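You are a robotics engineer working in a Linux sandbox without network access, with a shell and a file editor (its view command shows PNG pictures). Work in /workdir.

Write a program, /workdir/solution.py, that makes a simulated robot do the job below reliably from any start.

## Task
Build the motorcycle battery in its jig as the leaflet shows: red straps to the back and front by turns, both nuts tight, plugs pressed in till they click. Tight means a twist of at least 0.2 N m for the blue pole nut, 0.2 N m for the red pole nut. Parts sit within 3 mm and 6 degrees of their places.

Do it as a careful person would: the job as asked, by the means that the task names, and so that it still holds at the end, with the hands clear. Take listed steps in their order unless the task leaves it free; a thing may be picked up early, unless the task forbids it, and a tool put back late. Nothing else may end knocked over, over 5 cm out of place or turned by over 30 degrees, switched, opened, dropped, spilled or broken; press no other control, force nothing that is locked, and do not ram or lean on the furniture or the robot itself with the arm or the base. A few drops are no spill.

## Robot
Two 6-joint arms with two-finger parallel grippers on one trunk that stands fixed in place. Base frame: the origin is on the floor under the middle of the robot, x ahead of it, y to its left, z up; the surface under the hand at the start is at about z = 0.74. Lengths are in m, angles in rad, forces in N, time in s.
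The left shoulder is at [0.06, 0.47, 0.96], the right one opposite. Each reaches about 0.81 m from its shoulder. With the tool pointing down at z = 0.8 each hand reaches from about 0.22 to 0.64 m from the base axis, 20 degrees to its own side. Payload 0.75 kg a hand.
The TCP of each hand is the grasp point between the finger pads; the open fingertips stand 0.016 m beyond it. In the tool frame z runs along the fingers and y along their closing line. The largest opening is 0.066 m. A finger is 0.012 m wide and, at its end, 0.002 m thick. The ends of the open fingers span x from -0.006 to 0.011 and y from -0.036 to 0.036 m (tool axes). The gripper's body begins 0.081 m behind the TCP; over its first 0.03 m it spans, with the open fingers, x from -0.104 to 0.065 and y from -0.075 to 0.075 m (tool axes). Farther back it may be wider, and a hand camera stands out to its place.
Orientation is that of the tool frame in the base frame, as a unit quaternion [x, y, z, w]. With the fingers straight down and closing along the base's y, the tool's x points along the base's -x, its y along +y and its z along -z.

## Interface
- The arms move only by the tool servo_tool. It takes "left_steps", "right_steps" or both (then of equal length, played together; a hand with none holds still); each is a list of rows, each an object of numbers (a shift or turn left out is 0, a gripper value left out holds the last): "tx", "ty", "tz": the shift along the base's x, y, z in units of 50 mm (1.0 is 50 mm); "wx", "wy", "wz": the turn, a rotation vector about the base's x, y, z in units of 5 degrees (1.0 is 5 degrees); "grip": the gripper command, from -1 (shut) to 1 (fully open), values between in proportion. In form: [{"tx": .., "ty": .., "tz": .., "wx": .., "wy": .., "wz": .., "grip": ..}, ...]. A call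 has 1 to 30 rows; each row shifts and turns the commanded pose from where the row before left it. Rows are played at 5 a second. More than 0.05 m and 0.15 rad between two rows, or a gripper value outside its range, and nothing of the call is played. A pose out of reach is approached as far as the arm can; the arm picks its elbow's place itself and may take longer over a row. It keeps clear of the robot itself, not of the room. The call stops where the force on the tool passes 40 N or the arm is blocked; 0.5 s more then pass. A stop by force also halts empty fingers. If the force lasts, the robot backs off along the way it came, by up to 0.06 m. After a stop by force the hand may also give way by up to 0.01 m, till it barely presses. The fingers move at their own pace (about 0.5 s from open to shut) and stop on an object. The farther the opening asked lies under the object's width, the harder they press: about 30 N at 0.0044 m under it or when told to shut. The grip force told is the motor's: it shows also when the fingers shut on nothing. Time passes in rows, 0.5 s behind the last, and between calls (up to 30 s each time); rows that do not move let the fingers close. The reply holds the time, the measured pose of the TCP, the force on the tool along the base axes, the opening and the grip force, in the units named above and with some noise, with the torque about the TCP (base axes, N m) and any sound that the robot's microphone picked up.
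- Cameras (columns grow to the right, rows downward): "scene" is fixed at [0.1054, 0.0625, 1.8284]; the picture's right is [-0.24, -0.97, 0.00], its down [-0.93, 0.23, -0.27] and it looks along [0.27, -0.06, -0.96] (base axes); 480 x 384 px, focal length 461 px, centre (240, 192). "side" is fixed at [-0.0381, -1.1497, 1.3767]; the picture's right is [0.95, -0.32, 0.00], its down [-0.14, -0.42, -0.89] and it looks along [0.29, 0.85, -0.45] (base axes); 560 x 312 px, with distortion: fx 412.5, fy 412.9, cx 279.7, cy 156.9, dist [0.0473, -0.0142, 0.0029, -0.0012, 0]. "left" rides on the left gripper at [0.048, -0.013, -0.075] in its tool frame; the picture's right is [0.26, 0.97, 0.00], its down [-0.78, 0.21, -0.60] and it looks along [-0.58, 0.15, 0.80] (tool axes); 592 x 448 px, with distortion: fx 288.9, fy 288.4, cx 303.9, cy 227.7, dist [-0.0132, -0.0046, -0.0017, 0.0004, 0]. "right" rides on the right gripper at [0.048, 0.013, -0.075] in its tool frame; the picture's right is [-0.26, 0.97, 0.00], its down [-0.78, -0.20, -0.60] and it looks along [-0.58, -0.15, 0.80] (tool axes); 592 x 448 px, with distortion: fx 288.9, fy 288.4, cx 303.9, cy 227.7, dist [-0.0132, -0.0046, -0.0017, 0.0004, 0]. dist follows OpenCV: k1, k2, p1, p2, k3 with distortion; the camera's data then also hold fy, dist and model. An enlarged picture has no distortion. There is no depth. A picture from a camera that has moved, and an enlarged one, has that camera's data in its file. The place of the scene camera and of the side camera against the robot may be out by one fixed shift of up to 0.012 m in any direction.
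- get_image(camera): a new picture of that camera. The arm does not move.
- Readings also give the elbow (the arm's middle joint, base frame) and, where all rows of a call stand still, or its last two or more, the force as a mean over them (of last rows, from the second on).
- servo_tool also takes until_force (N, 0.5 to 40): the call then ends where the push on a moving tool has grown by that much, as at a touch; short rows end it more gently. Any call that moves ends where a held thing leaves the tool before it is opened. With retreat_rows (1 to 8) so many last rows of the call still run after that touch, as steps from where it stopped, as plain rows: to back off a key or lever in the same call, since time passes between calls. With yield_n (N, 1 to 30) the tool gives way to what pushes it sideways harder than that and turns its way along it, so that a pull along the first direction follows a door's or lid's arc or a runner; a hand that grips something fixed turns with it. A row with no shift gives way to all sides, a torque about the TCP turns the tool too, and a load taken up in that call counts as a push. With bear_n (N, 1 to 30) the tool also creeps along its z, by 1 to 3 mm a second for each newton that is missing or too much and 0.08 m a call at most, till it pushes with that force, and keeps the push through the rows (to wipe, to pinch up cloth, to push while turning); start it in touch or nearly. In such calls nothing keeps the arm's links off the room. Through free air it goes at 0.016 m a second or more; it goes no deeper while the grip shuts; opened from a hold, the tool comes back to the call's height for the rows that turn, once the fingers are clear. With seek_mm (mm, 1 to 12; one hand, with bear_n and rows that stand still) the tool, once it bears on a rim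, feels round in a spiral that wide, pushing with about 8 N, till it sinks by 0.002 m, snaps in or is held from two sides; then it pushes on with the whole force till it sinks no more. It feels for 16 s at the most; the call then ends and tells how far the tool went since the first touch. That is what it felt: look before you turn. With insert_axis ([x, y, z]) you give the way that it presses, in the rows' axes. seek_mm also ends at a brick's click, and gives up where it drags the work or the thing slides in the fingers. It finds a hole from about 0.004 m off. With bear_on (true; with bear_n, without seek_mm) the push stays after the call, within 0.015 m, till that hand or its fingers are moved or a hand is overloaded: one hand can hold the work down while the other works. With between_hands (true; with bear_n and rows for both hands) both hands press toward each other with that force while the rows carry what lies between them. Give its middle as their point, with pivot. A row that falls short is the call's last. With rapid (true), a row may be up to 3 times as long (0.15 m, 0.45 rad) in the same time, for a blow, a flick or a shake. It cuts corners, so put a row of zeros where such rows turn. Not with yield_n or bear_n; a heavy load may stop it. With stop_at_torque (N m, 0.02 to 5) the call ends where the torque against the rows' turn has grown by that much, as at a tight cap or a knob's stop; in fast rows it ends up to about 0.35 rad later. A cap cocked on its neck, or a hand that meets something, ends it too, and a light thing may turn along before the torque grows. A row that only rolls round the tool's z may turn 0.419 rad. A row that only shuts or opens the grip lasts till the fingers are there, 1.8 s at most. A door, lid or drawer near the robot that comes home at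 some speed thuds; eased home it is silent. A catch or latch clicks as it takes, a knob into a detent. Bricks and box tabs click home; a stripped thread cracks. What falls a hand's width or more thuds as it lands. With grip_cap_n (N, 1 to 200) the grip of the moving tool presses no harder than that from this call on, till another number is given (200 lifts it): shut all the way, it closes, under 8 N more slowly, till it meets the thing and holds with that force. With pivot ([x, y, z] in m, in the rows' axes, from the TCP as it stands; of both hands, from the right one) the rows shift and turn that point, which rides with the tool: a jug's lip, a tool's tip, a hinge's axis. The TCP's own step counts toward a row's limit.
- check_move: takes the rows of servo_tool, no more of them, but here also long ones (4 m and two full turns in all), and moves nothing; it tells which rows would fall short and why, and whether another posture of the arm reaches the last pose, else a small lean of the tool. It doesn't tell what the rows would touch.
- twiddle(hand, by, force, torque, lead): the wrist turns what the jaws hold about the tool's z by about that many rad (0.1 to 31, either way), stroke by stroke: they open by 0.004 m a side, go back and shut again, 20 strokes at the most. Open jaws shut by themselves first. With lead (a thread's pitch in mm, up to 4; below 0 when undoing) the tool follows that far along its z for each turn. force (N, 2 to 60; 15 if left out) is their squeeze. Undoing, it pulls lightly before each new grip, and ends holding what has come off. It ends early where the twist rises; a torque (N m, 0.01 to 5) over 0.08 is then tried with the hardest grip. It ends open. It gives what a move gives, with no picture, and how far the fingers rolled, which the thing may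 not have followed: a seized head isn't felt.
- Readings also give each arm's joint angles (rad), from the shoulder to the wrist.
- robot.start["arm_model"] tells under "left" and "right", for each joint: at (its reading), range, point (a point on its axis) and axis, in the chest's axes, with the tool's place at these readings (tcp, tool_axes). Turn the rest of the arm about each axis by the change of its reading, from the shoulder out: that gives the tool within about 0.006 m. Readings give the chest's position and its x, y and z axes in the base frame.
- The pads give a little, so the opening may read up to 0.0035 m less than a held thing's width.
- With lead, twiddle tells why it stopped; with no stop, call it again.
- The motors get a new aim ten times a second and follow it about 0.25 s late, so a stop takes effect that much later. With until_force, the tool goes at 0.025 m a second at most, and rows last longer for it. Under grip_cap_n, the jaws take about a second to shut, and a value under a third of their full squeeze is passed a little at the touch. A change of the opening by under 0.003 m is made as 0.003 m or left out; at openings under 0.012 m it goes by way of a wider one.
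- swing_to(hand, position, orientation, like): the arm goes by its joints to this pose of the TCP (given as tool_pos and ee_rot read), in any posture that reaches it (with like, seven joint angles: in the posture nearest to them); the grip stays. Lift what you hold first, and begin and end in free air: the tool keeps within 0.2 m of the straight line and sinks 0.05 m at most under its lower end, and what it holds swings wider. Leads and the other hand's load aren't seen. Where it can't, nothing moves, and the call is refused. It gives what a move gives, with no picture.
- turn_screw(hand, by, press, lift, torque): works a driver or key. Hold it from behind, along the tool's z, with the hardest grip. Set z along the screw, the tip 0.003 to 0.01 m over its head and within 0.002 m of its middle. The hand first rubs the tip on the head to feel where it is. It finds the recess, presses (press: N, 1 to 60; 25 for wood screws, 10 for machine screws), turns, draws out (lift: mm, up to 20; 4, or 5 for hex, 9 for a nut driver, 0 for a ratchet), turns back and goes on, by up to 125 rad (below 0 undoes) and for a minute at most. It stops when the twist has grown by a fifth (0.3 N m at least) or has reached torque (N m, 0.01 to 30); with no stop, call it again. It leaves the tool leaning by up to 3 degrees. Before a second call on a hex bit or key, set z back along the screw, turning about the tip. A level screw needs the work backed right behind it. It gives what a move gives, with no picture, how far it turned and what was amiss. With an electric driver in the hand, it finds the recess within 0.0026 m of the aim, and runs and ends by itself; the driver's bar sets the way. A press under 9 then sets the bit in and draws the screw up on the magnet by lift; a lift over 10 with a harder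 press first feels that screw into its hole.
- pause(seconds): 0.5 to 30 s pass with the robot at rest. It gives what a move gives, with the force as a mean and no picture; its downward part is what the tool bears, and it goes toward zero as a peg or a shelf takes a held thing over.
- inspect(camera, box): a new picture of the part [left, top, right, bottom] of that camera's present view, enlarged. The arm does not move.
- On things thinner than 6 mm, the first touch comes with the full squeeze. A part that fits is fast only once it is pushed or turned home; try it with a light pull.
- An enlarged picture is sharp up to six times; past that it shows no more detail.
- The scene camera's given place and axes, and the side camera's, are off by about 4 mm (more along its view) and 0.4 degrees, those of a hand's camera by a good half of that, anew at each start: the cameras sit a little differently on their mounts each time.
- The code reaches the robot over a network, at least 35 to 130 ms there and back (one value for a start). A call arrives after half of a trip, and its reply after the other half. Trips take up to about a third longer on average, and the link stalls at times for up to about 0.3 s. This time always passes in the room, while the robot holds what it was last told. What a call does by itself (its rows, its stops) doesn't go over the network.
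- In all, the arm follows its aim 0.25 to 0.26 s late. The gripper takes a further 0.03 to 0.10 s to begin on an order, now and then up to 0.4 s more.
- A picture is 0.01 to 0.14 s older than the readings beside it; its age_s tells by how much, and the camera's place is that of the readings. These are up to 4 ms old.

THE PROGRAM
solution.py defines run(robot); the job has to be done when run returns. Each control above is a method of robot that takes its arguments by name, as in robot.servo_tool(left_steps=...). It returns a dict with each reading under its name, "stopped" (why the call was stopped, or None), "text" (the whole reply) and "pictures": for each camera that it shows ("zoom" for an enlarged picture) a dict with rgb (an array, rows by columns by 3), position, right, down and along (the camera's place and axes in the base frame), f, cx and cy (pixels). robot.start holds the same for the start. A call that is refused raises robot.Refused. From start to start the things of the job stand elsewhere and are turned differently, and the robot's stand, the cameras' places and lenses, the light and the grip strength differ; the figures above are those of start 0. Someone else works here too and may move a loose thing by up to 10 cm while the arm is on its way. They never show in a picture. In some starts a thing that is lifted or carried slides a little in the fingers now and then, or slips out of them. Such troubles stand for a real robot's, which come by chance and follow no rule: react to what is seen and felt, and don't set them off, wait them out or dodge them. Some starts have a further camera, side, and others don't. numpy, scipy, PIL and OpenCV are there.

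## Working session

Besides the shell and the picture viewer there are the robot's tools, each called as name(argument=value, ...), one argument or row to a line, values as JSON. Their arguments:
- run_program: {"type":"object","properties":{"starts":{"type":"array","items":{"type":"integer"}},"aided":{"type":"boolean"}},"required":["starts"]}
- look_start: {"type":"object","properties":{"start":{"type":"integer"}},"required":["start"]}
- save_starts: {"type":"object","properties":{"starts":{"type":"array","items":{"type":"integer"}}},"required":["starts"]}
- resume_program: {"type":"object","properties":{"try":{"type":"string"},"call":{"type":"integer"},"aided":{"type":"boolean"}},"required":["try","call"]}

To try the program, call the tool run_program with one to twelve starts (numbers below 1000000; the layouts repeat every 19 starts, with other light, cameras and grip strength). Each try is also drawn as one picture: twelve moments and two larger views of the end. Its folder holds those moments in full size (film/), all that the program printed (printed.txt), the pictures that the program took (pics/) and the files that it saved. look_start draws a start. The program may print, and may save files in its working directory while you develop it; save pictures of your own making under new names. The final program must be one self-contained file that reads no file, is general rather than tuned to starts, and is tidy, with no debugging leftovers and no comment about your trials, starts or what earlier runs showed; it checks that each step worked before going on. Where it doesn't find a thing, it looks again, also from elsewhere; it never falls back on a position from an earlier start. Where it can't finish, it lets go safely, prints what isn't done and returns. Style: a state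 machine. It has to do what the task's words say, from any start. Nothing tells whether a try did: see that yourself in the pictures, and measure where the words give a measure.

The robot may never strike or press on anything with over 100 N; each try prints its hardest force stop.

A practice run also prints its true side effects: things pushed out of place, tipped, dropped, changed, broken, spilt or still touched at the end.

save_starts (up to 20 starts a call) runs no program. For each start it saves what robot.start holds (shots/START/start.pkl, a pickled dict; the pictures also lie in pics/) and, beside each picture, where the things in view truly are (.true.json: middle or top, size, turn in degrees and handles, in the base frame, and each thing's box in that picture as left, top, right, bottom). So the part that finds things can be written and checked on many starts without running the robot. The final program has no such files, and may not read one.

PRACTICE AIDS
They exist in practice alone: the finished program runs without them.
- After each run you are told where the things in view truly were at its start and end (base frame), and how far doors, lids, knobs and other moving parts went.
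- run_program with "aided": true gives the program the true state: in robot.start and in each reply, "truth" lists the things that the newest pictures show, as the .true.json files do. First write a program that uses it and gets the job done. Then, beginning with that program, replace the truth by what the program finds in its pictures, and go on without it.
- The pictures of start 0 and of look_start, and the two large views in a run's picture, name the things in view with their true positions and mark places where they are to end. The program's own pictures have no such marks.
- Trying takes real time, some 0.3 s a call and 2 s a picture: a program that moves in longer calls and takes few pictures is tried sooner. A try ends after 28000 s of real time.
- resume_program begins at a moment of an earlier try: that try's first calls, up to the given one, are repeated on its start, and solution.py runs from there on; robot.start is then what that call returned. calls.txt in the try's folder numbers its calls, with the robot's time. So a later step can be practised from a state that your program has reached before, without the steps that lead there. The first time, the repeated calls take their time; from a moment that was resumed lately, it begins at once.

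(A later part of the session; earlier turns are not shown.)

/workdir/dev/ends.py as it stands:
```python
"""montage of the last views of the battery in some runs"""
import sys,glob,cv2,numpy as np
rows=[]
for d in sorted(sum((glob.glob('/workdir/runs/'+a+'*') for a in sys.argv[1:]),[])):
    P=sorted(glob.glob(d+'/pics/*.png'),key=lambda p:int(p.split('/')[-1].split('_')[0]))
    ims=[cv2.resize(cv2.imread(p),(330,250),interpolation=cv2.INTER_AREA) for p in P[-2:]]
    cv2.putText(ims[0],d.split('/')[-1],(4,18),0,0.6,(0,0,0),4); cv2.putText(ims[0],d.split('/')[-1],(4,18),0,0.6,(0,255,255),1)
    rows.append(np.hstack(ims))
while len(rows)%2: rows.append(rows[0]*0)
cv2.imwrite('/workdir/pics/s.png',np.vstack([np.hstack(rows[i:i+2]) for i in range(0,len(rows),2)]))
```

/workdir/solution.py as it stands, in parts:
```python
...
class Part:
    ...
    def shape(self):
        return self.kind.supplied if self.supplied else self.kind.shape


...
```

run_program(
  starts=[124,125,126,127,128,129,130,131],
)

```text
start 124: the program ran to its end; ended at 1524 s after 833 calls; force stops 0; side effects: none; picture: runs/049_start124/film.png
truly, at the start (base frame, m): minus end group middle [0.39, 0.402, 0.816], turned -90.0 degrees; small plate group middle [0.39, 0.51, 0.8], turned -90.0 degrees; small plate group middle [0.39, 0.33, 0.8], turned -90.0 degrees; small plate group middle [0.39, 0.438, 0.8], turned -90.0 degrees; small plate group middle [0.39, 0.366, 0.8], turned -90.0 degrees; plus end group middle [0.39, 0.474, 0.816], turned 90.0 degrees; small battery cover middle [0.585, -0.268, 0.758], turned -49.0 degrees; post seal middle [0.248, 0.259, 0.744], turned -14.0 degrees; terminal bush middle [0.229, -0.215, 0.744], turned -43.0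 degrees; post seal middle [0.504, 0.247, 0.744], turned 99.0 degrees; terminal bush middle [0.28, -0.048, 0.744], turned 108.0 degrees; blue pole nut middle [0.238, -0.064, 0.747], turned -82.0 degrees; red pole nut middle [0.471, -0.053, 0.747], turned 66.0 degrees; filler plug middle [0.294, -0.213, 0.759], turned -90.0 degrees; filler plug middle [0.33, -0.213, 0.759], turned -90.0 degrees; filler plug middle [0.366, -0.213, 0.759], turned -90.0 degrees
truly, at the end (base frame, m): minus end group middle [0.41, 0.198, 0.823], turned -90.0 degrees; small plate group middle [0.411, 0.128, 0.806], turned 90.0 degrees; small plate group middle [0.41, 0.152, 0.806], turned -90.0 degrees; small plate group middle [0.41, 0.175, 0.806], turned 90.0 degrees; small plate group middle [0.41, 0.105, 0.806], turned -90.0 degrees; plus end group middle [0.41, 0.083, 0.823], turned 89.0 degrees; small battery cover middle [0.41, 0.14, 0.86], turned -90.0 degrees; post seal middle [0.391, 0.083, 0.87], turned -175.0 degrees; terminal bush middle [0.39, 0.084, 0.878], turned -146.0 degrees; post seal middle [0.391, 0.198, 0.87], turned 111.0 degrees; terminal bush middle [0.391, 0.198, 0.878], turned -44.0 degrees; blue pole nut middle [0.391, 0.198, 0.89], turned -121.0 degrees; red pole nut middle [0.391, 0.083, 0.89], turned -62.0 degrees; filler plug middle [0.431, 0.129, 0.879], turned -104.0 degrees; filler plug middle [0.431, 0.106, 0.879], turned -135.0 degrees; filler plug middle [0.431, 0.083, 0.879], turned -135.0 degrees
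The battery is built.

start 125: the program ran to its end; ended at 1510 s after 836 calls; force stops 0; side effects: none; picture: runs/049_start125/film.png
truly, at the start (base frame, m): minus end group middle [0.44, 0.302, 0.816], turned -90.0 degrees; small plate group middle [0.44, 0.41, 0.8], turned -90.0 degrees; small plate group middle [0.44, 0.23, 0.8], turned -90.0 degrees; small plate group middle [0.44, 0.338, 0.8], turned -90.0 degrees; small plate group middle [0.44, 0.266, 0.8], turned -90.0 degrees; plus end group middle [0.44, 0.374, 0.816], turned 90.0 degrees; small battery cover middle [0.535, -0.168, 0.758], turned 126.0 degrees; post seal middle [0.31, 0.068, 0.744], turned 66.0 degrees; terminal bush middle [0.65, -0.306, 0.744], turned 167.0 degrees; post seal middle [0.325, 0.209, 0.744], turned 101.0 degrees; terminal bush middle [0.552, 0.003, 0.744], turned 147.0 degrees; blue pole nut middle [0.383, -0.186, 0.747], turned -55.0 degrees; red pole nut middle [0.353, -0.109, 0.747], turned -103.0 degrees; filler plug middle [0.344, -0.313, 0.759], turned -90.0 degrees; filler plug middle [0.38, -0.313, 0.759], turned -90.0 degrees; filler plug middle [0.416, -0.313, 0.759], turned -90.0 degrees
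truly, at the end (base frame, m): minus end group middle [0.46, 0.097, 0.823], turned -90.0 degrees; small plate group middle [0.461, 0.029, 0.806], turned 91.0 degrees; small plate group middle [0.46, 0.051, 0.806], turned -90.0 degrees; small plate group middle [0.462, 0.075, 0.806], turned 90.0 degrees; small plate group middle [0.461, 0.006, 0.806], turned -90.0 degrees; plus end group middle [0.46, -0.018, 0.823], turned 90.0 degrees; small battery cover middle [0.46, 0.04, 0.86], turned -90.0 degrees; post seal middle [0.44, 0.097, 0.87], turned 111.0 degrees; terminal bush middle [0.44, 0.097, 0.878], turned 152.0 degrees; post seal middle [0.441, -0.017, 0.87], turned 140.0 degrees; terminal bush middle [0.441, -0.017, 0.878], turned 65.0 degrees; blue pole nut middle [0.441, 0.098, 0.89], turned 45.0 degrees; red pole nut middle [0.441, -0.017, 0.89], turned 160.0 degrees; filler plug middle [0.481, 0.029, 0.879], turned 120.0 degrees; filler plug middle [0.482, 0.006, 0.879], turned -112.0 degrees; filler plug middle [0.482, -0.017, 0.879], turned -14.0 degrees
minus end group in cell 1: the part slipped from the fingers
plate group in cell 2: the part slipped from the fingers
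cover: the part slipped from the fingers
The battery is built.

start 126: the program ran to its end; ended at 1463 s after 795 calls; force stops 0; side effects: none; picture: runs/049_start126/film.png
truly, at the start (base frame, m): minus end group middle [0.44, 0.302, 0.816], turned -90.0 degrees; small plate group middle [0.44, 0.41, 0.8], turned -90.0 degrees; small plate group middle [0.44, 0.23, 0.8], turned -90.0 degrees; small plate group middle [0.44, 0.338, 0.8], turned -90.0 degrees; small plate group middle [0.44, 0.266, 0.8], turned -90.0 degrees; plus end group middle [0.44, 0.374, 0.816], turned 90.0 degrees; small battery cover middle [0.651, -0.31, 0.758], turned 147.0 degrees; post seal middle [0.592, -0.03, 0.744], turned -65.0 degrees; terminal bush middle [0.319, -0.124, 0.744], turned 161.0 degrees; post seal middle [0.591, 0.085, 0.744], turned 121.0 degrees; terminal bush middle [0.329, 0.123, 0.744], turned 123.0 degrees; blue pole nut middle [0.441, -0.157, 0.747], turned -88.0 degrees; red pole nut middle [0.375, -0.134, 0.747], turned -51.0 degrees; filler plug middle [0.344, -0.313, 0.759], turned -90.0 degrees; filler plug middle [0.38, -0.313, 0.759], turned -90.0 degrees; filler plug middle [0.416, -0.313, 0.759], turned -90.0 degrees
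truly, at the end (base frame, m): minus end group middle [0.46, 0.097, 0.823], turned -91.0 degrees; small plate group middle [0.461, 0.028, 0.806], turned 91.0 degrees; small plate group middle [0.461, 0.051, 0.806], turned -90.0 degrees; small plate group middle [0.46, 0.074, 0.806], turned 90.0 degrees; small plate group middle [0.46, 0.004, 0.806], turned -90.0 degrees; plus end group middle [0.461, -0.018, 0.823], turned 89.0 degrees; small battery cover middle [0.461, 0.039, 0.86], turned -90.0 degrees; post seal middle [0.442, -0.018, 0.87], turned -140.0 degrees; terminal bush middle [0.442, -0.018, 0.878], turned -106.0 degrees; post seal middle [0.441, 0.097, 0.87], turned -145.0 degrees; terminal bush middle [0.442, 0.097, 0.878], turned -104.0 degrees; blue pole nut middle [0.441, 0.097, 0.89], turned -39.0 degrees; red pole nut middle [0.442, -0.018, 0.89], turned 8.0 degrees; filler plug middle [0.482, 0.028, 0.879], turned -115.0 degrees; filler plug middle [0.482, 0.005, 0.879], turned -149.0 degrees; filler plug middle [0.482, -0.018, 0.879], turned -15.0 degrees
plug in cell 1: the hand did not get there
The battery is built.

start 127: the program ran to its end; ended at 1691 s after 899 calls; force stops 0; side effects: none; picture: runs/049_start127/film.png
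truly, at the start (base frame, m): minus end group middle [0.44, 0.302, 0.816], turned -90.0 degrees; small plate group middle [0.44, 0.41, 0.8], turned -90.0 degrees; small plate group middle [0.44, 0.23, 0.8], turned -90.0 degrees; small plate group middle [0.44, 0.338, 0.8], turned -90.0 degrees; small plate group middle [0.44, 0.266, 0.8], turned -90.0 degrees; plus end group middle [0.44, 0.374, 0.816], turned 90.0 degrees; small battery cover middle [0.523, -0.19, 0.758], turned 12.0 degrees; post seal middle [0.333, 0.102, 0.744], turned 25.0 degrees; terminal bush middle [0.552, -0.078, 0.744], turned 162.0 degrees; post seal middle [0.628, -0.092, 0.744], turned 17.0 degrees; terminal bush middle [0.362, 0.026, 0.744], turned -92.0 degrees; blue pole nut middle [0.345, -0.244, 0.747], turned -94.0 degrees; red pole nut middle [0.519, -0.281, 0.747], turned 78.0 degrees; filler plug middle [0.344, -0.313, 0.759], turned -90.0 degrees; filler plug middle [0.38, -0.313, 0.759], turned -90.0 degrees; filler plug middle [0.416, -0.313, 0.759], turned -90.0 degrees
truly, at the end (base frame, m): minus end group middle [0.461, 0.098, 0.823], turned -91.0 degrees; small plate group middle [0.461, 0.028, 0.806], turned 90.0 degrees; small plate group middle [0.461, 0.052, 0.806], turned -90.0 degrees; small plate group middle [0.461, 0.074, 0.806], turned 90.0 degrees; small plate group middle [0.461, 0.005, 0.806], turned -90.0 degrees; plus end group middle [0.461, -0.017, 0.823], turned 89.0 degrees; small battery cover middle [0.461, 0.04, 0.86], turned -90.0 degrees; post seal middle [0.442, 0.098, 0.87], turned 64.0 degrees; terminal bush middle [0.441, -0.017, 0.878], turned 164.0 degrees; post seal middle [0.442, -0.017, 0.87], turned 5.0 degrees; terminal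 bush middle [0.442, 0.098, 0.878], turned -48.0 degrees; blue pole nut middle [0.442, 0.098, 0.89], turned -46.0 degrees; red pole nut middle [0.442, -0.017, 0.89], turned -68.0 degrees; filler plug middle [0.482, 0.097, 0.879], turned 45.0 degrees; filler plug middle [0.482, 0.005, 0.879], turned 30.0 degrees; filler plug middle [0.482, -0.018, 0.879], turned -15.0 degrees
minus end group in cell 1: the part slipped from the fingers
bush on the plus post: the part is not where it was
plug in cell 4: the part slipped from the fingers
The battery is built.

start 128: the program ran to its end; ended at 2050 s after 1026 calls; force stops 0; side effects: none; picture: runs/049_start128/film.png
truly, at the start (base frame, m): minus end group middle [0.49, 0.402, 0.816], turned -90.0 degrees; small plate group middle [0.49, 0.51, 0.8], turned -90.0 degrees; small plate group middle [0.49, 0.33, 0.8], turned -90.0 degrees; small plate group middle [0.49, 0.438, 0.8], turned -90.0 degrees; small plate group middle [0.49, 0.366, 0.8], turned -90.0 degrees; plus end group middle [0.49, 0.474, 0.816], turned 90.0 degrees; small battery cover middle [0.604, -0.181, 0.758], turned 179.0 degrees; post seal middle [0.405, 0.036, 0.744], turned 22.0 degrees; terminal bush middle [0.609, -0.325, 0.744], turned 76.0 degrees; post seal middle [0.468, -0.318, 0.744], turned -81.0 degrees; terminal bush middle [0.403, 0.216, 0.744], turned -83.0 degrees; blue pole nut middle [0.343, -0.045, 0.747], turned -100.0 degrees; red pole nut middle [0.444, -0.031, 0.747], turned -111.0 degrees; filler plug middle [0.394, -0.213, 0.759], turned -90.0 degrees; filler plug middle [0.43, -0.213, 0.759], turned -90.0 degrees; filler plug middle [0.466, -0.213, 0.759], turned -90.0 degrees
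truly, at the end (base frame, m): minus end group middle [0.51, 0.197, 0.823], turned -91.0 degrees; small plate group middle [0.51, 0.128, 0.806], turned 91.0 degrees; small plate group middle [0.51, 0.151, 0.806], turned -90.0 degrees; small plate group middle [0.51, 0.175, 0.806], turned 90.0 degrees; small plate group middle [0.511, 0.104, 0.806], turned -90.0 degrees; plus end group middle [0.511, 0.082, 0.823], turned 89.0 degrees; small battery cover middle [0.511, 0.139, 0.86], turned -90.0 degrees; post seal middle [0.491, 0.197, 0.87], turned 27.0 degrees; terminal bush middle [0.492, 0.081, 0.878], turned 35.0 degrees; post seal middle [0.492, 0.081, 0.87], turned -147.0 degrees; terminal bush middle [0.491, 0.197, 0.878], turned 4.0 degrees; blue pole nut middle [0.491, 0.197, 0.89], turned -136.0 degrees; red pole nut middle [0.492, 0.082, 0.89], turned -169.0 degrees; filler plug middle [0.532, 0.128, 0.879], turned 135.0 degrees; filler plug middle [0.532, 0.105, 0.879], turned 17.0 degrees; filler plug middle [0.532, 0.082, 0.879], turned -136.0 degrees
cover: the part does not come up
seal on the plus post: the part is not where it was
plug in cell 1: the fingers missed the part
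plug in cell 1: the part had to be pushed from where it lay
The battery is built.

start 129: the program ran to its end; ended at 1557 s after 835 calls; force stops 0; side effects: none; picture: runs/049_start129/film.png
truly, at the start (base frame, m): minus end group middle [0.39, 0.202, 0.816], turned -90.0 degrees; small plate group middle [0.39, 0.31, 0.8], turned -90.0 degrees; small plate group middle [0.39, 0.13, 0.8], turned -90.0 degrees; small plate group middle [0.39, 0.238, 0.8], turned -90.0 degrees; small plate group middle [0.39, 0.166, 0.8], turned -90.0 degrees; plus end group middle [0.39, 0.274, 0.816], turned 90.0 degrees; small battery cover middle [0.473, -0.251, 0.758], turned 52.0 degrees; post seal middle [0.227, -0.182, 0.744], turned 164.0 degrees; terminal bush middle [0.676, -0.345, 0.744], turned 126.0 degrees; post seal middle [0.611, -0.371, 0.744], turned 140.0 degrees; terminal bush middle [0.286, -0.198, 0.744], turned -169.0 degrees; blue pole nut middle [0.362, -0.22, 0.747], turned -62.0 degrees; red pole nut middle [0.297, -0.289, 0.747], turned -64.0 degrees; filler plug middle [0.294, -0.413, 0.759], turned -90.0 degrees; filler plug middle [0.33, -0.413, 0.759], turned -90.0 degrees; filler plug middle [0.366, -0.413, 0.759], turned -90.0 degrees
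truly, at the end (base frame, m): minus end group middle [0.411, -0.003, 0.823], turned -91.0 degrees; small plate group middle [0.409, -0.072, 0.806], turned 90.0 degrees; small plate group middle [0.41, -0.05, 0.806], turned -91.0 degrees; small plate group middle [0.41, -0.095, 0.806], turned -91.0 degrees; small plate group middle [0.411, -0.025, 0.806], turned 90.0 degrees; plus end group middle [0.409, -0.118, 0.823], turned 89.0 degrees; small battery cover middle [0.41, -0.06, 0.86], turned -91.0 degrees; post seal middle [0.392, -0.003, 0.87], turned 6.0 degrees; terminal bush middle [0.39, -0.119, 0.878], turned -76.0 degrees; post seal middle [0.39, -0.118, 0.87], turned -118.0 degrees; terminal bush middle [0.392, -0.003, 0.878], turned 116.0 degrees; blue pole nut middle [0.392, -0.002, 0.89], turned -162.0 degrees; red pole nut middle [0.39, -0.118, 0.89], turned 177.0 degrees; filler plug middle [0.431, -0.049, 0.879], turned 119.0 degrees; filler plug middle [0.431, -0.026, 0.879], turned 80.0 degrees; filler plug middle [0.432, -0.003, 0.879], turned 31.0 degrees
The battery is built.

start 130: the program ran to its end; ended at 1849 s after 1045 calls; force stops 0; side effects: none; picture: runs/049_start130/film.png
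truly, at the start (base frame, m): minus end group middle [0.49, 0.302, 0.816], turned -90.0 degrees; small plate group middle [0.49, 0.41, 0.8], turned -90.0 degrees; small plate group middle [0.49, 0.23, 0.8], turned -90.0 degrees; small plate group middle [0.49, 0.338, 0.8], turned -90.0 degrees; small plate group middle [0.49, 0.266, 0.8], turned -90.0 degrees; plus end group middle [0.49, 0.374, 0.816], turned 90.0 degrees; small battery cover middle [0.621, -0.268, 0.758], turned -39.0 degrees; post seal middle [0.329, -0.329, 0.744], turned 55.0 degrees; terminal bush middle [0.316, -0.223, 0.744], turned 68.0 degrees; post seal middle [0.626, -0.423, 0.744], turned 2.0 degrees; terminal bush middle [0.627, -0.054, 0.744], turned -59.0 degrees; blue pole nut middle [0.463, -0.185, 0.747], turned -40.0 degrees; red pole nut middle [0.536, -0.143, 0.747], turned -82.0 degrees; filler plug middle [0.394, -0.313, 0.759], turned -90.0 degrees; filler plug middle [0.43, -0.313, 0.759], turned -90.0 degrees; filler plug middle [0.358, -0.224, 0.749], turned 12.0 degrees
truly, at the end (base frame, m): minus end group middle [0.511, 0.097, 0.823], turned -90.0 degrees; small plate group middle [0.511, 0.028, 0.806], turned 90.0 degrees; small plate group middle [0.51, 0.051, 0.806], turned -89.0 degrees; small plate group middle [0.51, 0.006, 0.806], turned -89.0 degrees; small plate group middle [0.511, 0.074, 0.806], turned 91.0 degrees; plus end group middle [0.511, -0.018, 0.823], turned 90.0 degrees; small battery cover middle [0.511, 0.039, 0.86], turned -90.0 degrees; post seal middle [0.492, 0.097, 0.87], turned 159.0 degrees; terminal bush middle [0.492, 0.097, 0.878], turned -159.0 degrees; post seal middle [0.492, -0.018, 0.87], turned 89.0 degrees; terminal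 bush middle [0.492, -0.018, 0.878], turned -100.0 degrees; blue pole nut middle [0.492, 0.097, 0.89], turned -139.0 degrees; red pole nut middle [0.492, -0.018, 0.89], turned -127.0 degrees; filler plug middle [0.532, 0.005, 0.879], turned -112.0 degrees; filler plug middle [0.532, -0.018, 0.879], turned -150.0 degrees; filler plug middle [0.532, 0.097, 0.879], turned 104.0 degrees
plug in cell 2: the part is not home
The battery is built.

start 131: the program ran to its end; ended at 1851 s after 982 calls; force stops 0; side effects: none; picture: runs/049_start131/film.png
truly, at the start (base frame, m): minus end group middle [0.44, 0.402, 0.816], turned -90.0 degrees; small plate group middle [0.44, 0.51, 0.8], turned -90.0 degrees; small plate group middle [0.44, 0.33, 0.8], turned -90.0 degrees; small plate group middle [0.44, 0.438, 0.8], turned -90.0 degrees; small plate group middle [0.44, 0.366, 0.8], turned -90.0 degrees; plus end group middle [0.44, 0.474, 0.816], turned 90.0 degrees; small battery cover middle [0.533, -0.164, 0.758], turned 75.0 degrees; post seal middle [0.365, -0.118, 0.744], turned -14.0 degrees; terminal bush middle [0.446, -0.056, 0.744], turned 171.0 degrees; post seal middle [0.298, -0.152, 0.744], turned 116.0 degrees; terminal bush middle [0.576, 0.071, 0.744], turned 1.0 degrees; blue pole nut middle [0.38, -0.065, 0.747], turned -97.0 degrees; red pole nut middle [0.428, -0.153, 0.747], turned -87.0 degrees; filler plug middle [0.344, -0.213, 0.759], turned -90.0 degrees; filler plug middle [0.38, -0.213, 0.759], turned -90.0 degrees; filler plug middle [0.416, -0.213, 0.759], turned -90.0 degrees
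truly, at the end (base frame, m): minus end group middle [0.461, 0.197, 0.823], turned -91.0 degrees; small plate group middle [0.462, 0.128, 0.806], turned 90.0 degrees; small plate group middle [0.461, 0.152, 0.806], turned -90.0 degrees; small plate group middle [0.461, 0.174, 0.806], turned 90.0 degrees; small plate group middle [0.46, 0.106, 0.806], turned -89.0 degrees; plus end group middle [0.46, 0.082, 0.823], turned 89.0 degrees; small battery cover middle [0.461, 0.14, 0.86], turned -90.0 degrees; post seal middle [0.442, 0.198, 0.87], turned -139.0 degrees; terminal bush middle [0.442, 0.198, 0.878], turned -147.0 degrees; post seal middle [0.442, 0.083, 0.87], turned -134.0 degrees; terminal bush middle [0.441, 0.083, 0.878], turned 95.0 degrees; blue pole nut middle [0.442, 0.198, 0.89], turned 12.0 degrees; red pole nut middle [0.441, 0.083, 0.89], turned -47.0 degrees; filler plug middle [0.482, 0.105, 0.879], turned -150.0 degrees; filler plug middle [0.482, 0.128, 0.879], turned 6.0 degrees; filler plug middle [0.482, 0.082, 0.879], turned -108.0 degrees
plate group in cell 3: the part slipped from the fingers
plus end group in cell 6: the part slipped from the fingers
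bush on the minus post: the part is not where it was
The battery is built.
```

```bash
cd /workdir; cmp solution.py solution_v049.py && echo clean; python3 dev/ends.py 049
```

```text
clean
```

View /workdir/pics/s.png

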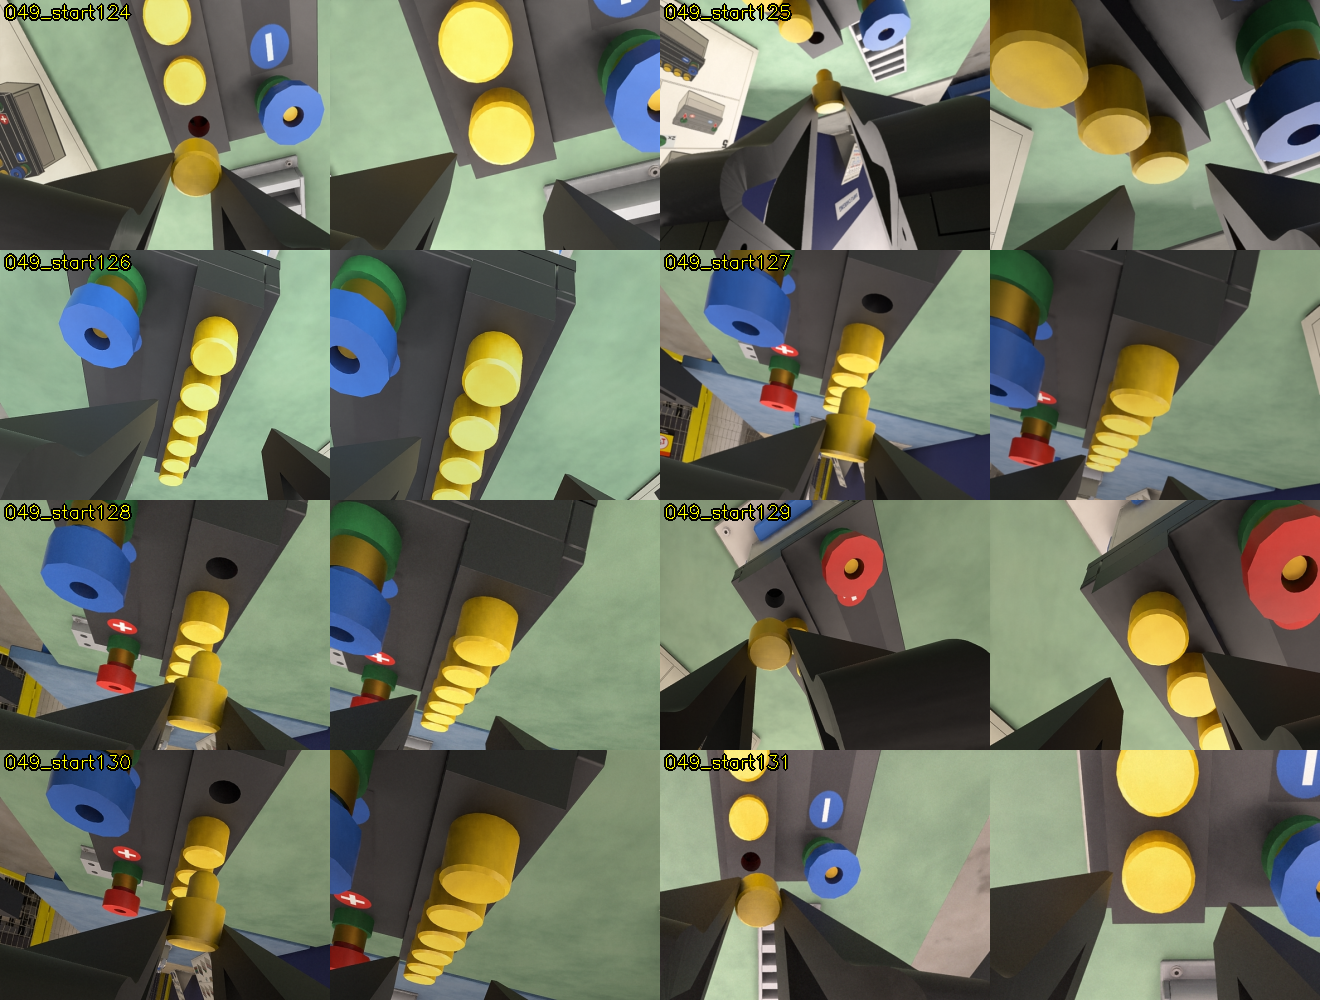

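run_program(
  starts=[116,117,118,119,120,121,122,123],
)

```text
start 116: the program ran to its end; ended at 1601 s after 804 calls; force stops 0; side effects: none; picture: runs/050_start116/film.png
truly, at the start (base frame, m): minus end group middle [0.39, 0.352, 0.816], turned -90.0 degrees; small plate group middle [0.39, 0.46, 0.8], turned -90.0 degrees; small plate group middle [0.39, 0.28, 0.8], turned -90.0 degrees; small plate group middle [0.39, 0.388, 0.8], turned -90.0 degrees; small plate group middle [0.39, 0.316, 0.8], turned -90.0 degrees; plus end group middle [0.39, 0.424, 0.816], turned 90.0 degrees; small battery cover middle [0.497, -0.121, 0.758], turned 79.0 degrees; post seal middle [0.261, 0.068, 0.744], turned -98.0 degrees; terminal bush middle [0.282, 0.151, 0.744], turned 107.0 degrees; post seal middle [0.546, 0.062, 0.744], turned 155.0 degrees; terminal bush middle [0.282, -0.011, 0.744], turned 77.0 degrees; blue pole nut middle [0.372, -0.127, 0.747], turned -94.0 degrees; red pole nut middle [0.255, -0.061, 0.747], turned -69.0 degrees; filler plug middle [0.294, -0.263, 0.759], turned -90.0 degrees; filler plug middle [0.33, -0.263, 0.759], turned -90.0 degrees; filler plug middle [0.366, -0.263, 0.759], turned -90.0 degrees
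truly, at the end (base frame, m): minus end group middle [0.411, 0.148, 0.823], turned -91.0 degrees; small plate group middle [0.411, 0.079, 0.806], turned 90.0 degrees; small plate group middle [0.41, 0.103, 0.806], turned -90.0 degrees; small plate group middle [0.41, 0.126, 0.806], turned 90.0 degrees; small plate group middle [0.411, 0.056, 0.806], turned -90.0 degrees; plus end group middle [0.41, 0.033, 0.823], turned 90.0 degrees; small battery cover middle [0.411, 0.091, 0.86], turned -90.0 degrees; post seal middle [0.392, 0.148, 0.87], turned -25.0 degrees; terminal bush middle [0.392, 0.148, 0.878], turned 91.0 degrees; post seal middle [0.391, 0.033, 0.87], turned 157.0 degrees; terminal bush middle [0.392, 0.033, 0.878], turned 65.0 degrees; blue pole nut middle [0.392, 0.148, 0.89], turned 137.0 degrees; red pole nut middle [0.391, 0.033, 0.89], turned -30.0 degrees; filler plug middle [0.432, 0.079, 0.879], turned -134.0 degrees; filler plug middle [0.432, 0.056, 0.879], turned 59.0 degrees; filler plug middle [0.432, 0.033, 0.879], turned 29.0 degrees
cover: the part is not where it was
plug in cell 3: the part slipped from the fingers
plug in cell 2: the part slipped from the fingers
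plug in cell 1: the fingers slipped off
plug in cell 1: the part is not where it was
The battery is built.

start 117: the program ran to its end; ended at 1685 s after 977 calls; force stops 0; side effects: none; picture: runs/050_start117/film.png
truly, at the start (base frame, m): minus end group middle [0.44, 0.302, 0.816], turned -90.0 degrees; small plate group middle [0.44, 0.41, 0.8], turned -90.0 degrees; small plate group middle [0.44, 0.23, 0.8], turned -90.0 degrees; small plate group middle [0.44, 0.338, 0.8], turned -90.0 degrees; small plate group middle [0.44, 0.266, 0.8], turned -90.0 degrees; plus end group middle [0.44, 0.374, 0.816], turned 90.0 degrees; small battery cover middle [0.331, -0.038, 0.758], turned 67.0 degrees; post seal middle [0.47, -0.105, 0.744], turned 80.0 degrees; terminal bush middle [0.37, -0.448, 0.744], turned -120.0 degrees; post seal middle [0.565, 0.091, 0.744], turned 84.0 degrees; terminal bush middle [0.517, -0.203, 0.744], turned -9.0 degrees; blue pole nut middle [0.427, -0.217, 0.747], turned -124.0 degrees; red pole nut middle [0.507, -0.244, 0.747], turned -98.0 degrees; filler plug middle [0.344, -0.313, 0.759], turned -90.0 degrees; filler plug middle [0.38, -0.313, 0.759], turned -90.0 degrees; filler plug middle [0.416, -0.313, 0.759], turned -90.0 degrees
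truly, at the end (base frame, m): minus end group middle [0.46, 0.096, 0.823], turned -90.0 degrees; small plate group middle [0.461, 0.028, 0.806], turned 90.0 degrees; small plate group middle [0.461, 0.051, 0.806], turned -90.0 degrees; small plate group middle [0.461, 0.073, 0.806], turned 89.0 degrees; small plate group middle [0.46, 0.005, 0.806], turned -90.0 degrees; plus end group middle [0.461, -0.019, 0.823], turned 90.0 degrees; small battery cover middle [0.461, 0.039, 0.86], turned -90.0 degrees; post seal middle [0.442, -0.019, 0.87], turned -41.0 degrees; terminal bush middle [0.442, -0.019, 0.878], turned -163.0 degrees; post seal middle [0.442, 0.096, 0.87], turned 174.0 degrees; terminal bush middle [0.441, 0.096, 0.878], turned 93.0 degrees; blue pole nut middle [0.441, 0.096, 0.89], turned 88.0 degrees; red pole nut middle [0.442, -0.019, 0.89], turned 146.0 degrees; filler plug middle [0.482, 0.027, 0.879], turned -105.0 degrees; filler plug middle [0.482, 0.004, 0.879], turned -114.0 degrees; filler plug middle [0.482, -0.019, 0.879], turned -15.0 degrees
plate group in cell 5: the part is not home
seal on the minus post: the fingers missed the part
plug in cell 1: the fingers missed the part
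The battery is built.

start 118: the program ran to its end; ended at 1506 s after 814 calls; force stops 0; side effects: none; picture: runs/050_start118/film.png
truly, at the start (base frame, m): minus end group middle [0.44, 0.452, 0.816], turned -90.0 degrees; small plate group middle [0.44, 0.56, 0.8], turned -90.0 degrees; small plate group middle [0.44, 0.38, 0.8], turned -90.0 degrees; small plate group middle [0.44, 0.488, 0.8], turned -90.0 degrees; small plate group middle [0.44, 0.416, 0.8], turned -90.0 degrees; plus end group middle [0.44, 0.524, 0.816], turned 90.0 degrees; small battery cover middle [0.533, -0.018, 0.758], turned -38.0 degrees; post seal middle [0.564, 0.119, 0.744], turned 154.0 degrees; terminal bush middle [0.421, 0.001, 0.744], turned -146.0 degrees; post seal middle [0.342, 0.134, 0.744], turned -109.0 degrees; terminal bush middle [0.569, 0.173, 0.744], turned -99.0 degrees; blue pole nut middle [0.306, -0.043, 0.747], turned -84.0 degrees; red pole nut middle [0.353, 0.004, 0.747], turned -122.0 degrees; filler plug middle [0.344, -0.163, 0.759], turned -90.0 degrees; filler plug middle [0.38, -0.163, 0.759], turned -90.0 degrees; filler plug middle [0.416, -0.163, 0.759], turned -90.0 degrees
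truly, at the end (base frame, m): minus end group middle [0.46, 0.247, 0.823], turned -91.0 degrees; small plate group middle [0.46, 0.179, 0.806], turned 90.0 degrees; small plate group middle [0.46, 0.202, 0.806], turned -90.0 degrees; small plate group middle [0.46, 0.225, 0.806], turned 90.0 degrees; small plate group middle [0.459, 0.156, 0.806], turned -90.0 degrees; plus end group middle [0.459, 0.132, 0.823], turned 88.0 degrees; small battery cover middle [0.46, 0.19, 0.86], turned -90.0 degrees; post seal middle [0.439, 0.132, 0.87], turned -88.0 degrees; terminal bush middle [0.441, 0.248, 0.878], turned -50.0 degrees; post seal middle [0.441, 0.248, 0.87], turned 154.0 degrees; terminal bush middle [0.439, 0.132, 0.878], turned 53.0 degrees; blue pole nut middle [0.441, 0.247, 0.89], turned 135.0 degrees; red pole nut middle [0.44, 0.133, 0.89], turned -19.0 degrees; filler plug middle [0.48, 0.132, 0.879], turned -135.0 degrees; filler plug middle [0.48, 0.155, 0.879], turned -137.0 degrees; filler plug middle [0.481, 0.178, 0.879], turned -149.0 degrees
bush on the plus post: the fingers missed the part
The battery is built.

start 119: the program ran to its end; ended at 1573 s after 858 calls; force stops 0; side effects: none; picture: runs/050_start119/film.png
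truly, at the start (base frame, m): minus end group middle [0.39, 0.302, 0.816], turned -90.0 degrees; small plate group middle [0.39, 0.41, 0.8], turned -90.0 degrees; small plate group middle [0.39, 0.23, 0.8], turned -90.0 degrees; small plate group middle [0.39, 0.338, 0.8], turned -90.0 degrees; small plate group middle [0.39, 0.266, 0.8], turned -90.0 degrees; plus end group middle [0.39, 0.374, 0.816], turned 90.0 degrees; small battery cover middle [0.545, -0.305, 0.758], turned 92.0 degrees; post seal middle [0.491, -0.025, 0.744], turned 79.0 degrees; terminal bush middle [0.25, 0.012, 0.744], turned -24.0 degrees; post seal middle [0.308, -0.051, 0.744], turned 8.0 degrees; terminal bush middle [0.31, 0.137, 0.744], turned 137.0 degrees; blue pole nut middle [0.282, -0.216, 0.747], turned -140.0 degrees; red pole nut middle [0.227, -0.105, 0.747], turned -92.0 degrees; filler plug middle [0.294, -0.313, 0.759], turned -90.0 degrees; filler plug middle [0.33, -0.313, 0.759], turned -90.0 degrees; filler plug middle [0.366, -0.313, 0.759], turned -90.0 degrees
truly, at the end (base frame, m): minus end group middle [0.41, 0.098, 0.823], turned -91.0 degrees; small plate group middle [0.411, 0.029, 0.806], turned 90.0 degrees; small plate group middle [0.41, 0.052, 0.806], turned -90.0 degrees; small plate group middle [0.411, 0.075, 0.806], turned 90.0 degrees; small plate group middle [0.411, 0.006, 0.806], turned -90.0 degrees; plus end group middle [0.41, -0.017, 0.823], turned 89.0 degrees; small battery cover middle [0.411, 0.041, 0.86], turned -90.0 degrees; post seal middle [0.391, -0.017, 0.87], turned 65.0 degrees; terminal bush middle [0.391, -0.017, 0.878], turned -146.0 degrees; post seal middle [0.391, 0.099, 0.87], turned -115.0 degrees; terminal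 bush middle [0.391, 0.099, 0.878], turned 151.0 degrees; blue pole nut middle [0.391, 0.099, 0.89], turned 132.0 degrees; red pole nut middle [0.391, -0.017, 0.89], turned 123.0 degrees; filler plug middle [0.432, 0.03, 0.879], turned -150.0 degrees; filler plug middle [0.432, 0.007, 0.879], turned 29.0 degrees; filler plug middle [0.432, -0.016, 0.879], turned 29.0 degrees
seal on the plus post: the part has slid too far in the fingers
seal on the plus post: the part is not home
The battery is built.

start 120: the program ran to its end; ended at 1475 s after 799 calls; force stops 0; side effects: none; picture: runs/050_start120/film.png
truly, at the start (base frame, m): minus end group middle [0.39, 0.352, 0.816], turned -90.0 degrees; small plate group middle [0.39, 0.46, 0.8], turned -90.0 degrees; small plate group middle [0.39, 0.28, 0.8], turned -90.0 degrees; small plate group middle [0.39, 0.388, 0.8], turned -90.0 degrees; small plate group middle [0.39, 0.316, 0.8], turned -90.0 degrees; plus end group middle [0.39, 0.424, 0.816], turned 90.0 degrees; small battery cover middle [0.477, -0.177, 0.758], turned 100.0 degrees; post seal middle [0.223, -0.279, 0.744], turned 173.0 degrees; terminal bush middle [0.228, -0.122, 0.744], turned 140.0 degrees; post seal middle [0.397, -0.06, 0.744], turned 34.0 degrees; terminal bush middle [0.443, -0.286, 0.744], turned -51.0 degrees; blue pole nut middle [0.274, -0.066, 0.747], turned -120.0 degrees; red pole nut middle [0.271, -0.14, 0.747], turned -71.0 degrees; filler plug middle [0.294, -0.263, 0.759], turned -90.0 degrees; filler plug middle [0.33, -0.263, 0.759], turned -90.0 degrees; filler plug middle [0.366, -0.263, 0.759], turned -90.0 degrees
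truly, at the end (base frame, m): minus end group middle [0.41, 0.149, 0.823], turned -90.0 degrees; small plate group middle [0.41, 0.08, 0.806], turned 91.0 degrees; small plate group middle [0.41, 0.103, 0.806], turned -90.0 degrees; small plate group middle [0.411, 0.125, 0.806], turned 90.0 degrees; small plate group middle [0.411, 0.057, 0.806], turned -90.0 degrees; plus end group middle [0.411, 0.034, 0.823], turned 90.0 degrees; small battery cover middle [0.411, 0.091, 0.86], turned -90.0 degrees; post seal middle [0.392, 0.034, 0.87], turned -128.0 degrees; terminal bush middle [0.391, 0.148, 0.878], turned 77.0 degrees; post seal middle [0.391, 0.148, 0.87], turned 33.0 degrees; terminal bush middle [0.392, 0.034, 0.878], turned -93.0 degrees; blue pole nut middle [0.391, 0.149, 0.89], turned 112.0 degrees; red pole nut middle [0.392, 0.034, 0.89], turned 132.0 degrees; filler plug middle [0.432, 0.08, 0.879], turned -150.0 degrees; filler plug middle [0.432, 0.057, 0.879], turned 31.0 degrees; filler plug middle [0.432, 0.034, 0.879], turned -15.0 degrees
seal on the plus post: the part has slid too far in the fingers
The battery is built.

start 121: the program ran to its end; ended at 1565 s after 809 calls; force stops 0; side effects: none; picture: runs/050_start121/film.png
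truly, at the start (base frame, m): minus end group middle [0.39, 0.402, 0.816], turned -90.0 degrees; small plate group middle [0.39, 0.51, 0.8], turned -90.0 degrees; small plate group middle [0.39, 0.33, 0.8], turned -90.0 degrees; small plate group middle [0.39, 0.438, 0.8], turned -90.0 degrees; small plate group middle [0.39, 0.366, 0.8], turned -90.0 degrees; plus end group middle [0.39, 0.474, 0.816], turned 90.0 degrees; small battery cover middle [0.574, -0.096, 0.758], turned -165.0 degrees; post seal middle [0.365, -0.007, 0.744], turned -58.0 degrees; terminal bush middle [0.45, -0.241, 0.744], turned 79.0 degrees; post seal middle [0.235, 0.134, 0.744], turned -78.0 degrees; terminal bush middle [0.248, 0.047, 0.744], turned 102.0 degrees; blue pole nut middle [0.298, -0.039, 0.747], turned -114.0 degrees; red pole nut middle [0.457, -0.169, 0.747], turned -93.0 degrees; filler plug middle [0.294, -0.213, 0.759], turned -90.0 degrees; filler plug middle [0.33, -0.213, 0.759], turned -90.0 degrees; filler plug middle [0.366, -0.213, 0.759], turned -90.0 degrees
truly, at the end (base frame, m): minus end group middle [0.41, 0.197, 0.823], turned -91.0 degrees; small plate group middle [0.41, 0.128, 0.806], turned 90.0 degrees; small plate group middle [0.409, 0.151, 0.806], turned -90.0 degrees; small plate group middle [0.41, 0.175, 0.806], turned 90.0 degrees; small plate group middle [0.409, 0.105, 0.806], turned -90.0 degrees; plus end group middle [0.41, 0.082, 0.823], turned 90.0 degrees; small battery cover middle [0.411, 0.139, 0.86], turned -90.0 degrees; post seal middle [0.391, 0.082, 0.87], turned -41.0 degrees; terminal bush middle [0.391, 0.082, 0.878], turned 46.0 degrees; post seal middle [0.391, 0.197, 0.87], turned 67.0 degrees; terminal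 bush middle [0.391, 0.197, 0.878], turned 81.0 degrees; blue pole nut middle [0.391, 0.198, 0.89], turned 88.0 degrees; red pole nut middle [0.391, 0.082, 0.89], turned -161.0 degrees; filler plug middle [0.431, 0.128, 0.879], turned -104.0 degrees; filler plug middle [0.431, 0.105, 0.879], turned -134.0 degrees; filler plug middle [0.431, 0.082, 0.879], turned 120.0 degrees
plate group in cell 2: the part slipped from the fingers
blue nut on the minus post: the part slipped from the fingers
The battery is built.

start 122: the program ran to its end; ended at 1856 s after 1018 calls; force stops 0; side effects: none; picture: runs/050_start122/film.png
truly, at the start (base frame, m): minus end group middle [0.54, 0.402, 0.816], turned -90.0 degrees; small plate group middle [0.54, 0.51, 0.8], turned -90.0 degrees; small plate group middle [0.54, 0.33, 0.8], turned -90.0 degrees; small plate group middle [0.54, 0.438, 0.8], turned -90.0 degrees; small plate group middle [0.54, 0.366, 0.8], turned -90.0 degrees; plus end group middle [0.54, 0.474, 0.816], turned 90.0 degrees; small battery cover middle [0.674, -0.129, 0.758], turned 59.0 degrees; post seal middle [0.46, 0.131, 0.744], turned 81.0 degrees; terminal bush middle [0.585, -0.299, 0.744], turned -150.0 degrees; post seal middle [0.461, -0.02, 0.744], turned -92.0 degrees; terminal bush middle [0.656, 0.198, 0.744], turned -22.0 degrees; blue pole nut middle [0.465, -0.076, 0.747], turned -82.0 degrees; red pole nut middle [0.394, -0.116, 0.747], turned -107.0 degrees; filler plug middle [0.444, -0.213, 0.759], turned -90.0 degrees; filler plug middle [0.48, -0.213, 0.759], turned -90.0 degrees; filler plug middle [0.516, -0.213, 0.759], turned -90.0 degrees
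truly, at the end (base frame, m): minus end group middle [0.562, 0.197, 0.823], turned -91.0 degrees; small plate group middle [0.56, 0.128, 0.806], turned 91.0 degrees; small plate group middle [0.561, 0.151, 0.806], turned -89.0 degrees; small plate group middle [0.561, 0.174, 0.806], turned 90.0 degrees; small plate group middle [0.56, 0.105, 0.806], turned -90.0 degrees; plus end group middle [0.562, 0.081, 0.823], turned 90.0 degrees; small battery cover middle [0.561, 0.139, 0.86], turned -90.0 degrees; post seal middle [0.543, 0.197, 0.87], turned -26.0 degrees; terminal bush middle [0.543, 0.081, 0.878], turned 165.0 degrees; post seal middle [0.543, 0.081, 0.87], turned -137.0 degrees; terminal bush middle [0.543, 0.197, 0.878], turned -7.0 degrees; blue pole nut middle [0.543, 0.197, 0.89], turned -2.0 degrees; red pole nut middle [0.543, 0.081, 0.89], turned -151.0 degrees; filler plug middle [0.582, 0.128, 0.879], turned -149.0 degrees; filler plug middle [0.582, 0.105, 0.879], turned -150.0 degrees; filler plug middle [0.582, 0.082, 0.879], turned -120.0 degrees
The battery is built.

start 123: the program ran to its end; ended at 1996 s after 1013 calls; force stops 0; side effects: none; picture: runs/050_start123/film.png
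truly, at the start (base frame, m): minus end group middle [0.44, 0.352, 0.816], turned -90.0 degrees; small plate group middle [0.44, 0.46, 0.8], turned -90.0 degrees; small plate group middle [0.44, 0.28, 0.8], turned -90.0 degrees; small plate group middle [0.44, 0.388, 0.8], turned -90.0 degrees; small plate group middle [0.44, 0.316, 0.8], turned -90.0 degrees; plus end group middle [0.44, 0.424, 0.816], turned 90.0 degrees; small battery cover middle [0.514, -0.106, 0.758], turned -109.0 degrees; post seal middle [0.591, -0.248, 0.744], turned -89.0 degrees; terminal bush middle [0.514, -0.231, 0.744], turned -51.0 degrees; post seal middle [0.347, -0.113, 0.744], turned 18.0 degrees; terminal bush middle [0.416, -0.363, 0.744], turned 158.0 degrees; blue pole nut middle [0.312, -0.166, 0.747], turned -100.0 degrees; red pole nut middle [0.417, -0.153, 0.747], turned -63.0 degrees; filler plug middle [0.344, -0.263, 0.759], turned -90.0 degrees; filler plug middle [0.38, -0.263, 0.759], turned -90.0 degrees; filler plug middle [0.416, -0.263, 0.759], turned -90.0 degrees
truly, at the end (base frame, m): minus end group middle [0.46, 0.147, 0.823], turned -90.0 degrees; small plate group middle [0.461, 0.079, 0.806], turned 90.0 degrees; small plate group middle [0.46, 0.102, 0.806], turned -90.0 degrees; small plate group middle [0.461, 0.125, 0.806], turned 91.0 degrees; small plate group middle [0.461, 0.056, 0.806], turned -90.0 degrees; plus end group middle [0.461, 0.032, 0.823], turned 90.0 degrees; small battery cover middle [0.46, 0.09, 0.86], turned -90.0 degrees; post seal middle [0.442, 0.032, 0.87], turned -114.0 degrees; terminal bush middle [0.441, 0.147, 0.878], turned 137.0 degrees; post seal middle [0.441, 0.148, 0.87], turned 80.0 degrees; terminal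 bush middle [0.442, 0.033, 0.878], turned 124.0 degrees; blue pole nut middle [0.441, 0.148, 0.89], turned -2.0 degrees; red pole nut middle [0.442, 0.032, 0.89], turned -32.0 degrees; filler plug middle [0.481, 0.079, 0.879], turned 150.0 degrees; filler plug middle [0.481, 0.056, 0.879], turned -105.0 degrees; filler plug middle [0.481, 0.033, 0.879], turned -91.0 degrees
plate group in cell 3: the part slipped from the fingers
plate group in cell 3: the part slipped from the fingers
plate group in cell 4: the part slipped from the fingers
plate group in cell 4: the part had to be pushed from where it lay
plate group in cell 4: the part had to be pushed from where it lay
cover: the part slipped from the fingers
seal on the plus post: the part slipped from the fingers
bush on the minus post: the part slipped from the fingers
plug in cell 4: the part slipped from the fingers
The battery is built.
```

```bash
cd /workdir; cmp solution.py solution_v049.py && echo clean; python3 dev/ends.py 050; ls runs/050_start116/film; cat runs/049_start*/printed.txt runs/050_start*/printed.txt | sed 's/^[^:]*: //' | sort | uniq -c | sort -rn; for d in runs/049_* runs/050_*; do echo -n "$(basename $d):$(grep -c 'slipped from' $d/printed.txt) "; done; python3 - <<'E'
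import glob,cv2,numpy as np
ims=[]
for d in sorted(glob.glob('/workdir/runs/049_*')+glob.glob('/workdir/runs/050_*')):
    f=sorted(glob.glob(d+'/film/*'))
    im=cv2.imread([p for p in f][-1]); hsv=cv2.cvtColor(im,cv2.COLOR_BGR2HSV)
    m=((hsv[...,0]>20)&(hsv[...,0]<33)&(hsv[...,1]>130)&(hsv[...,2]>170)).astype(np.float32)
    y,x=np.unravel_index(cv2.GaussianBlur(m,(0,0),12).argmax(),m.shape); r=im.shape[1]//9
    c=cv2.resize(cv2.getRectSubPix(im,(2*r,int(1.5*r)),(float(x),float(y))),(340,255),interpolation=cv2.INTER_CUBIC)
    cv2.putText(c,d[-3:],(4,18),0,0.6,(0,0,0),4); cv2.putText(c,d[-3:],(4,18),0,0.6,(0,255,255),1); ims.append(c)
cv2.imwrite('/workdir/pics/final16.png',np.vstack([np.hstack(ims[i:i+4]) for i in range(0,16,4)]))
E
```

```text
clean
00_0s.png
01_40s.png
02_93s.png
03_157s.png
04_246s.png
05_394s.png
06_548s.png
07_718s.png
08_891s.png
09_1101s.png
10_1361s.png
11_1601s.png
     18 the part slipped from the fingers
     16 The battery is built.
      5 the part is not where it was
      4 the fingers missed the part
      3 the part is not home
      3 the part had to be pushed from where it lay
      2 the part has slid too far in the fingers
      1 the part does not come up
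      1 the hand did not get there
      1 the fingers slipped off
049_start124:0 049_start125:3 049_start126:0 049_start127:2 049_start128:0 049_start129:0 049_start130:0 049_start131:2 050_start116:2 050_start117:0 050_start118:0 050_start119:0 050_start120:0 050_start121:2 050_start122:0 050_start123:7 
```

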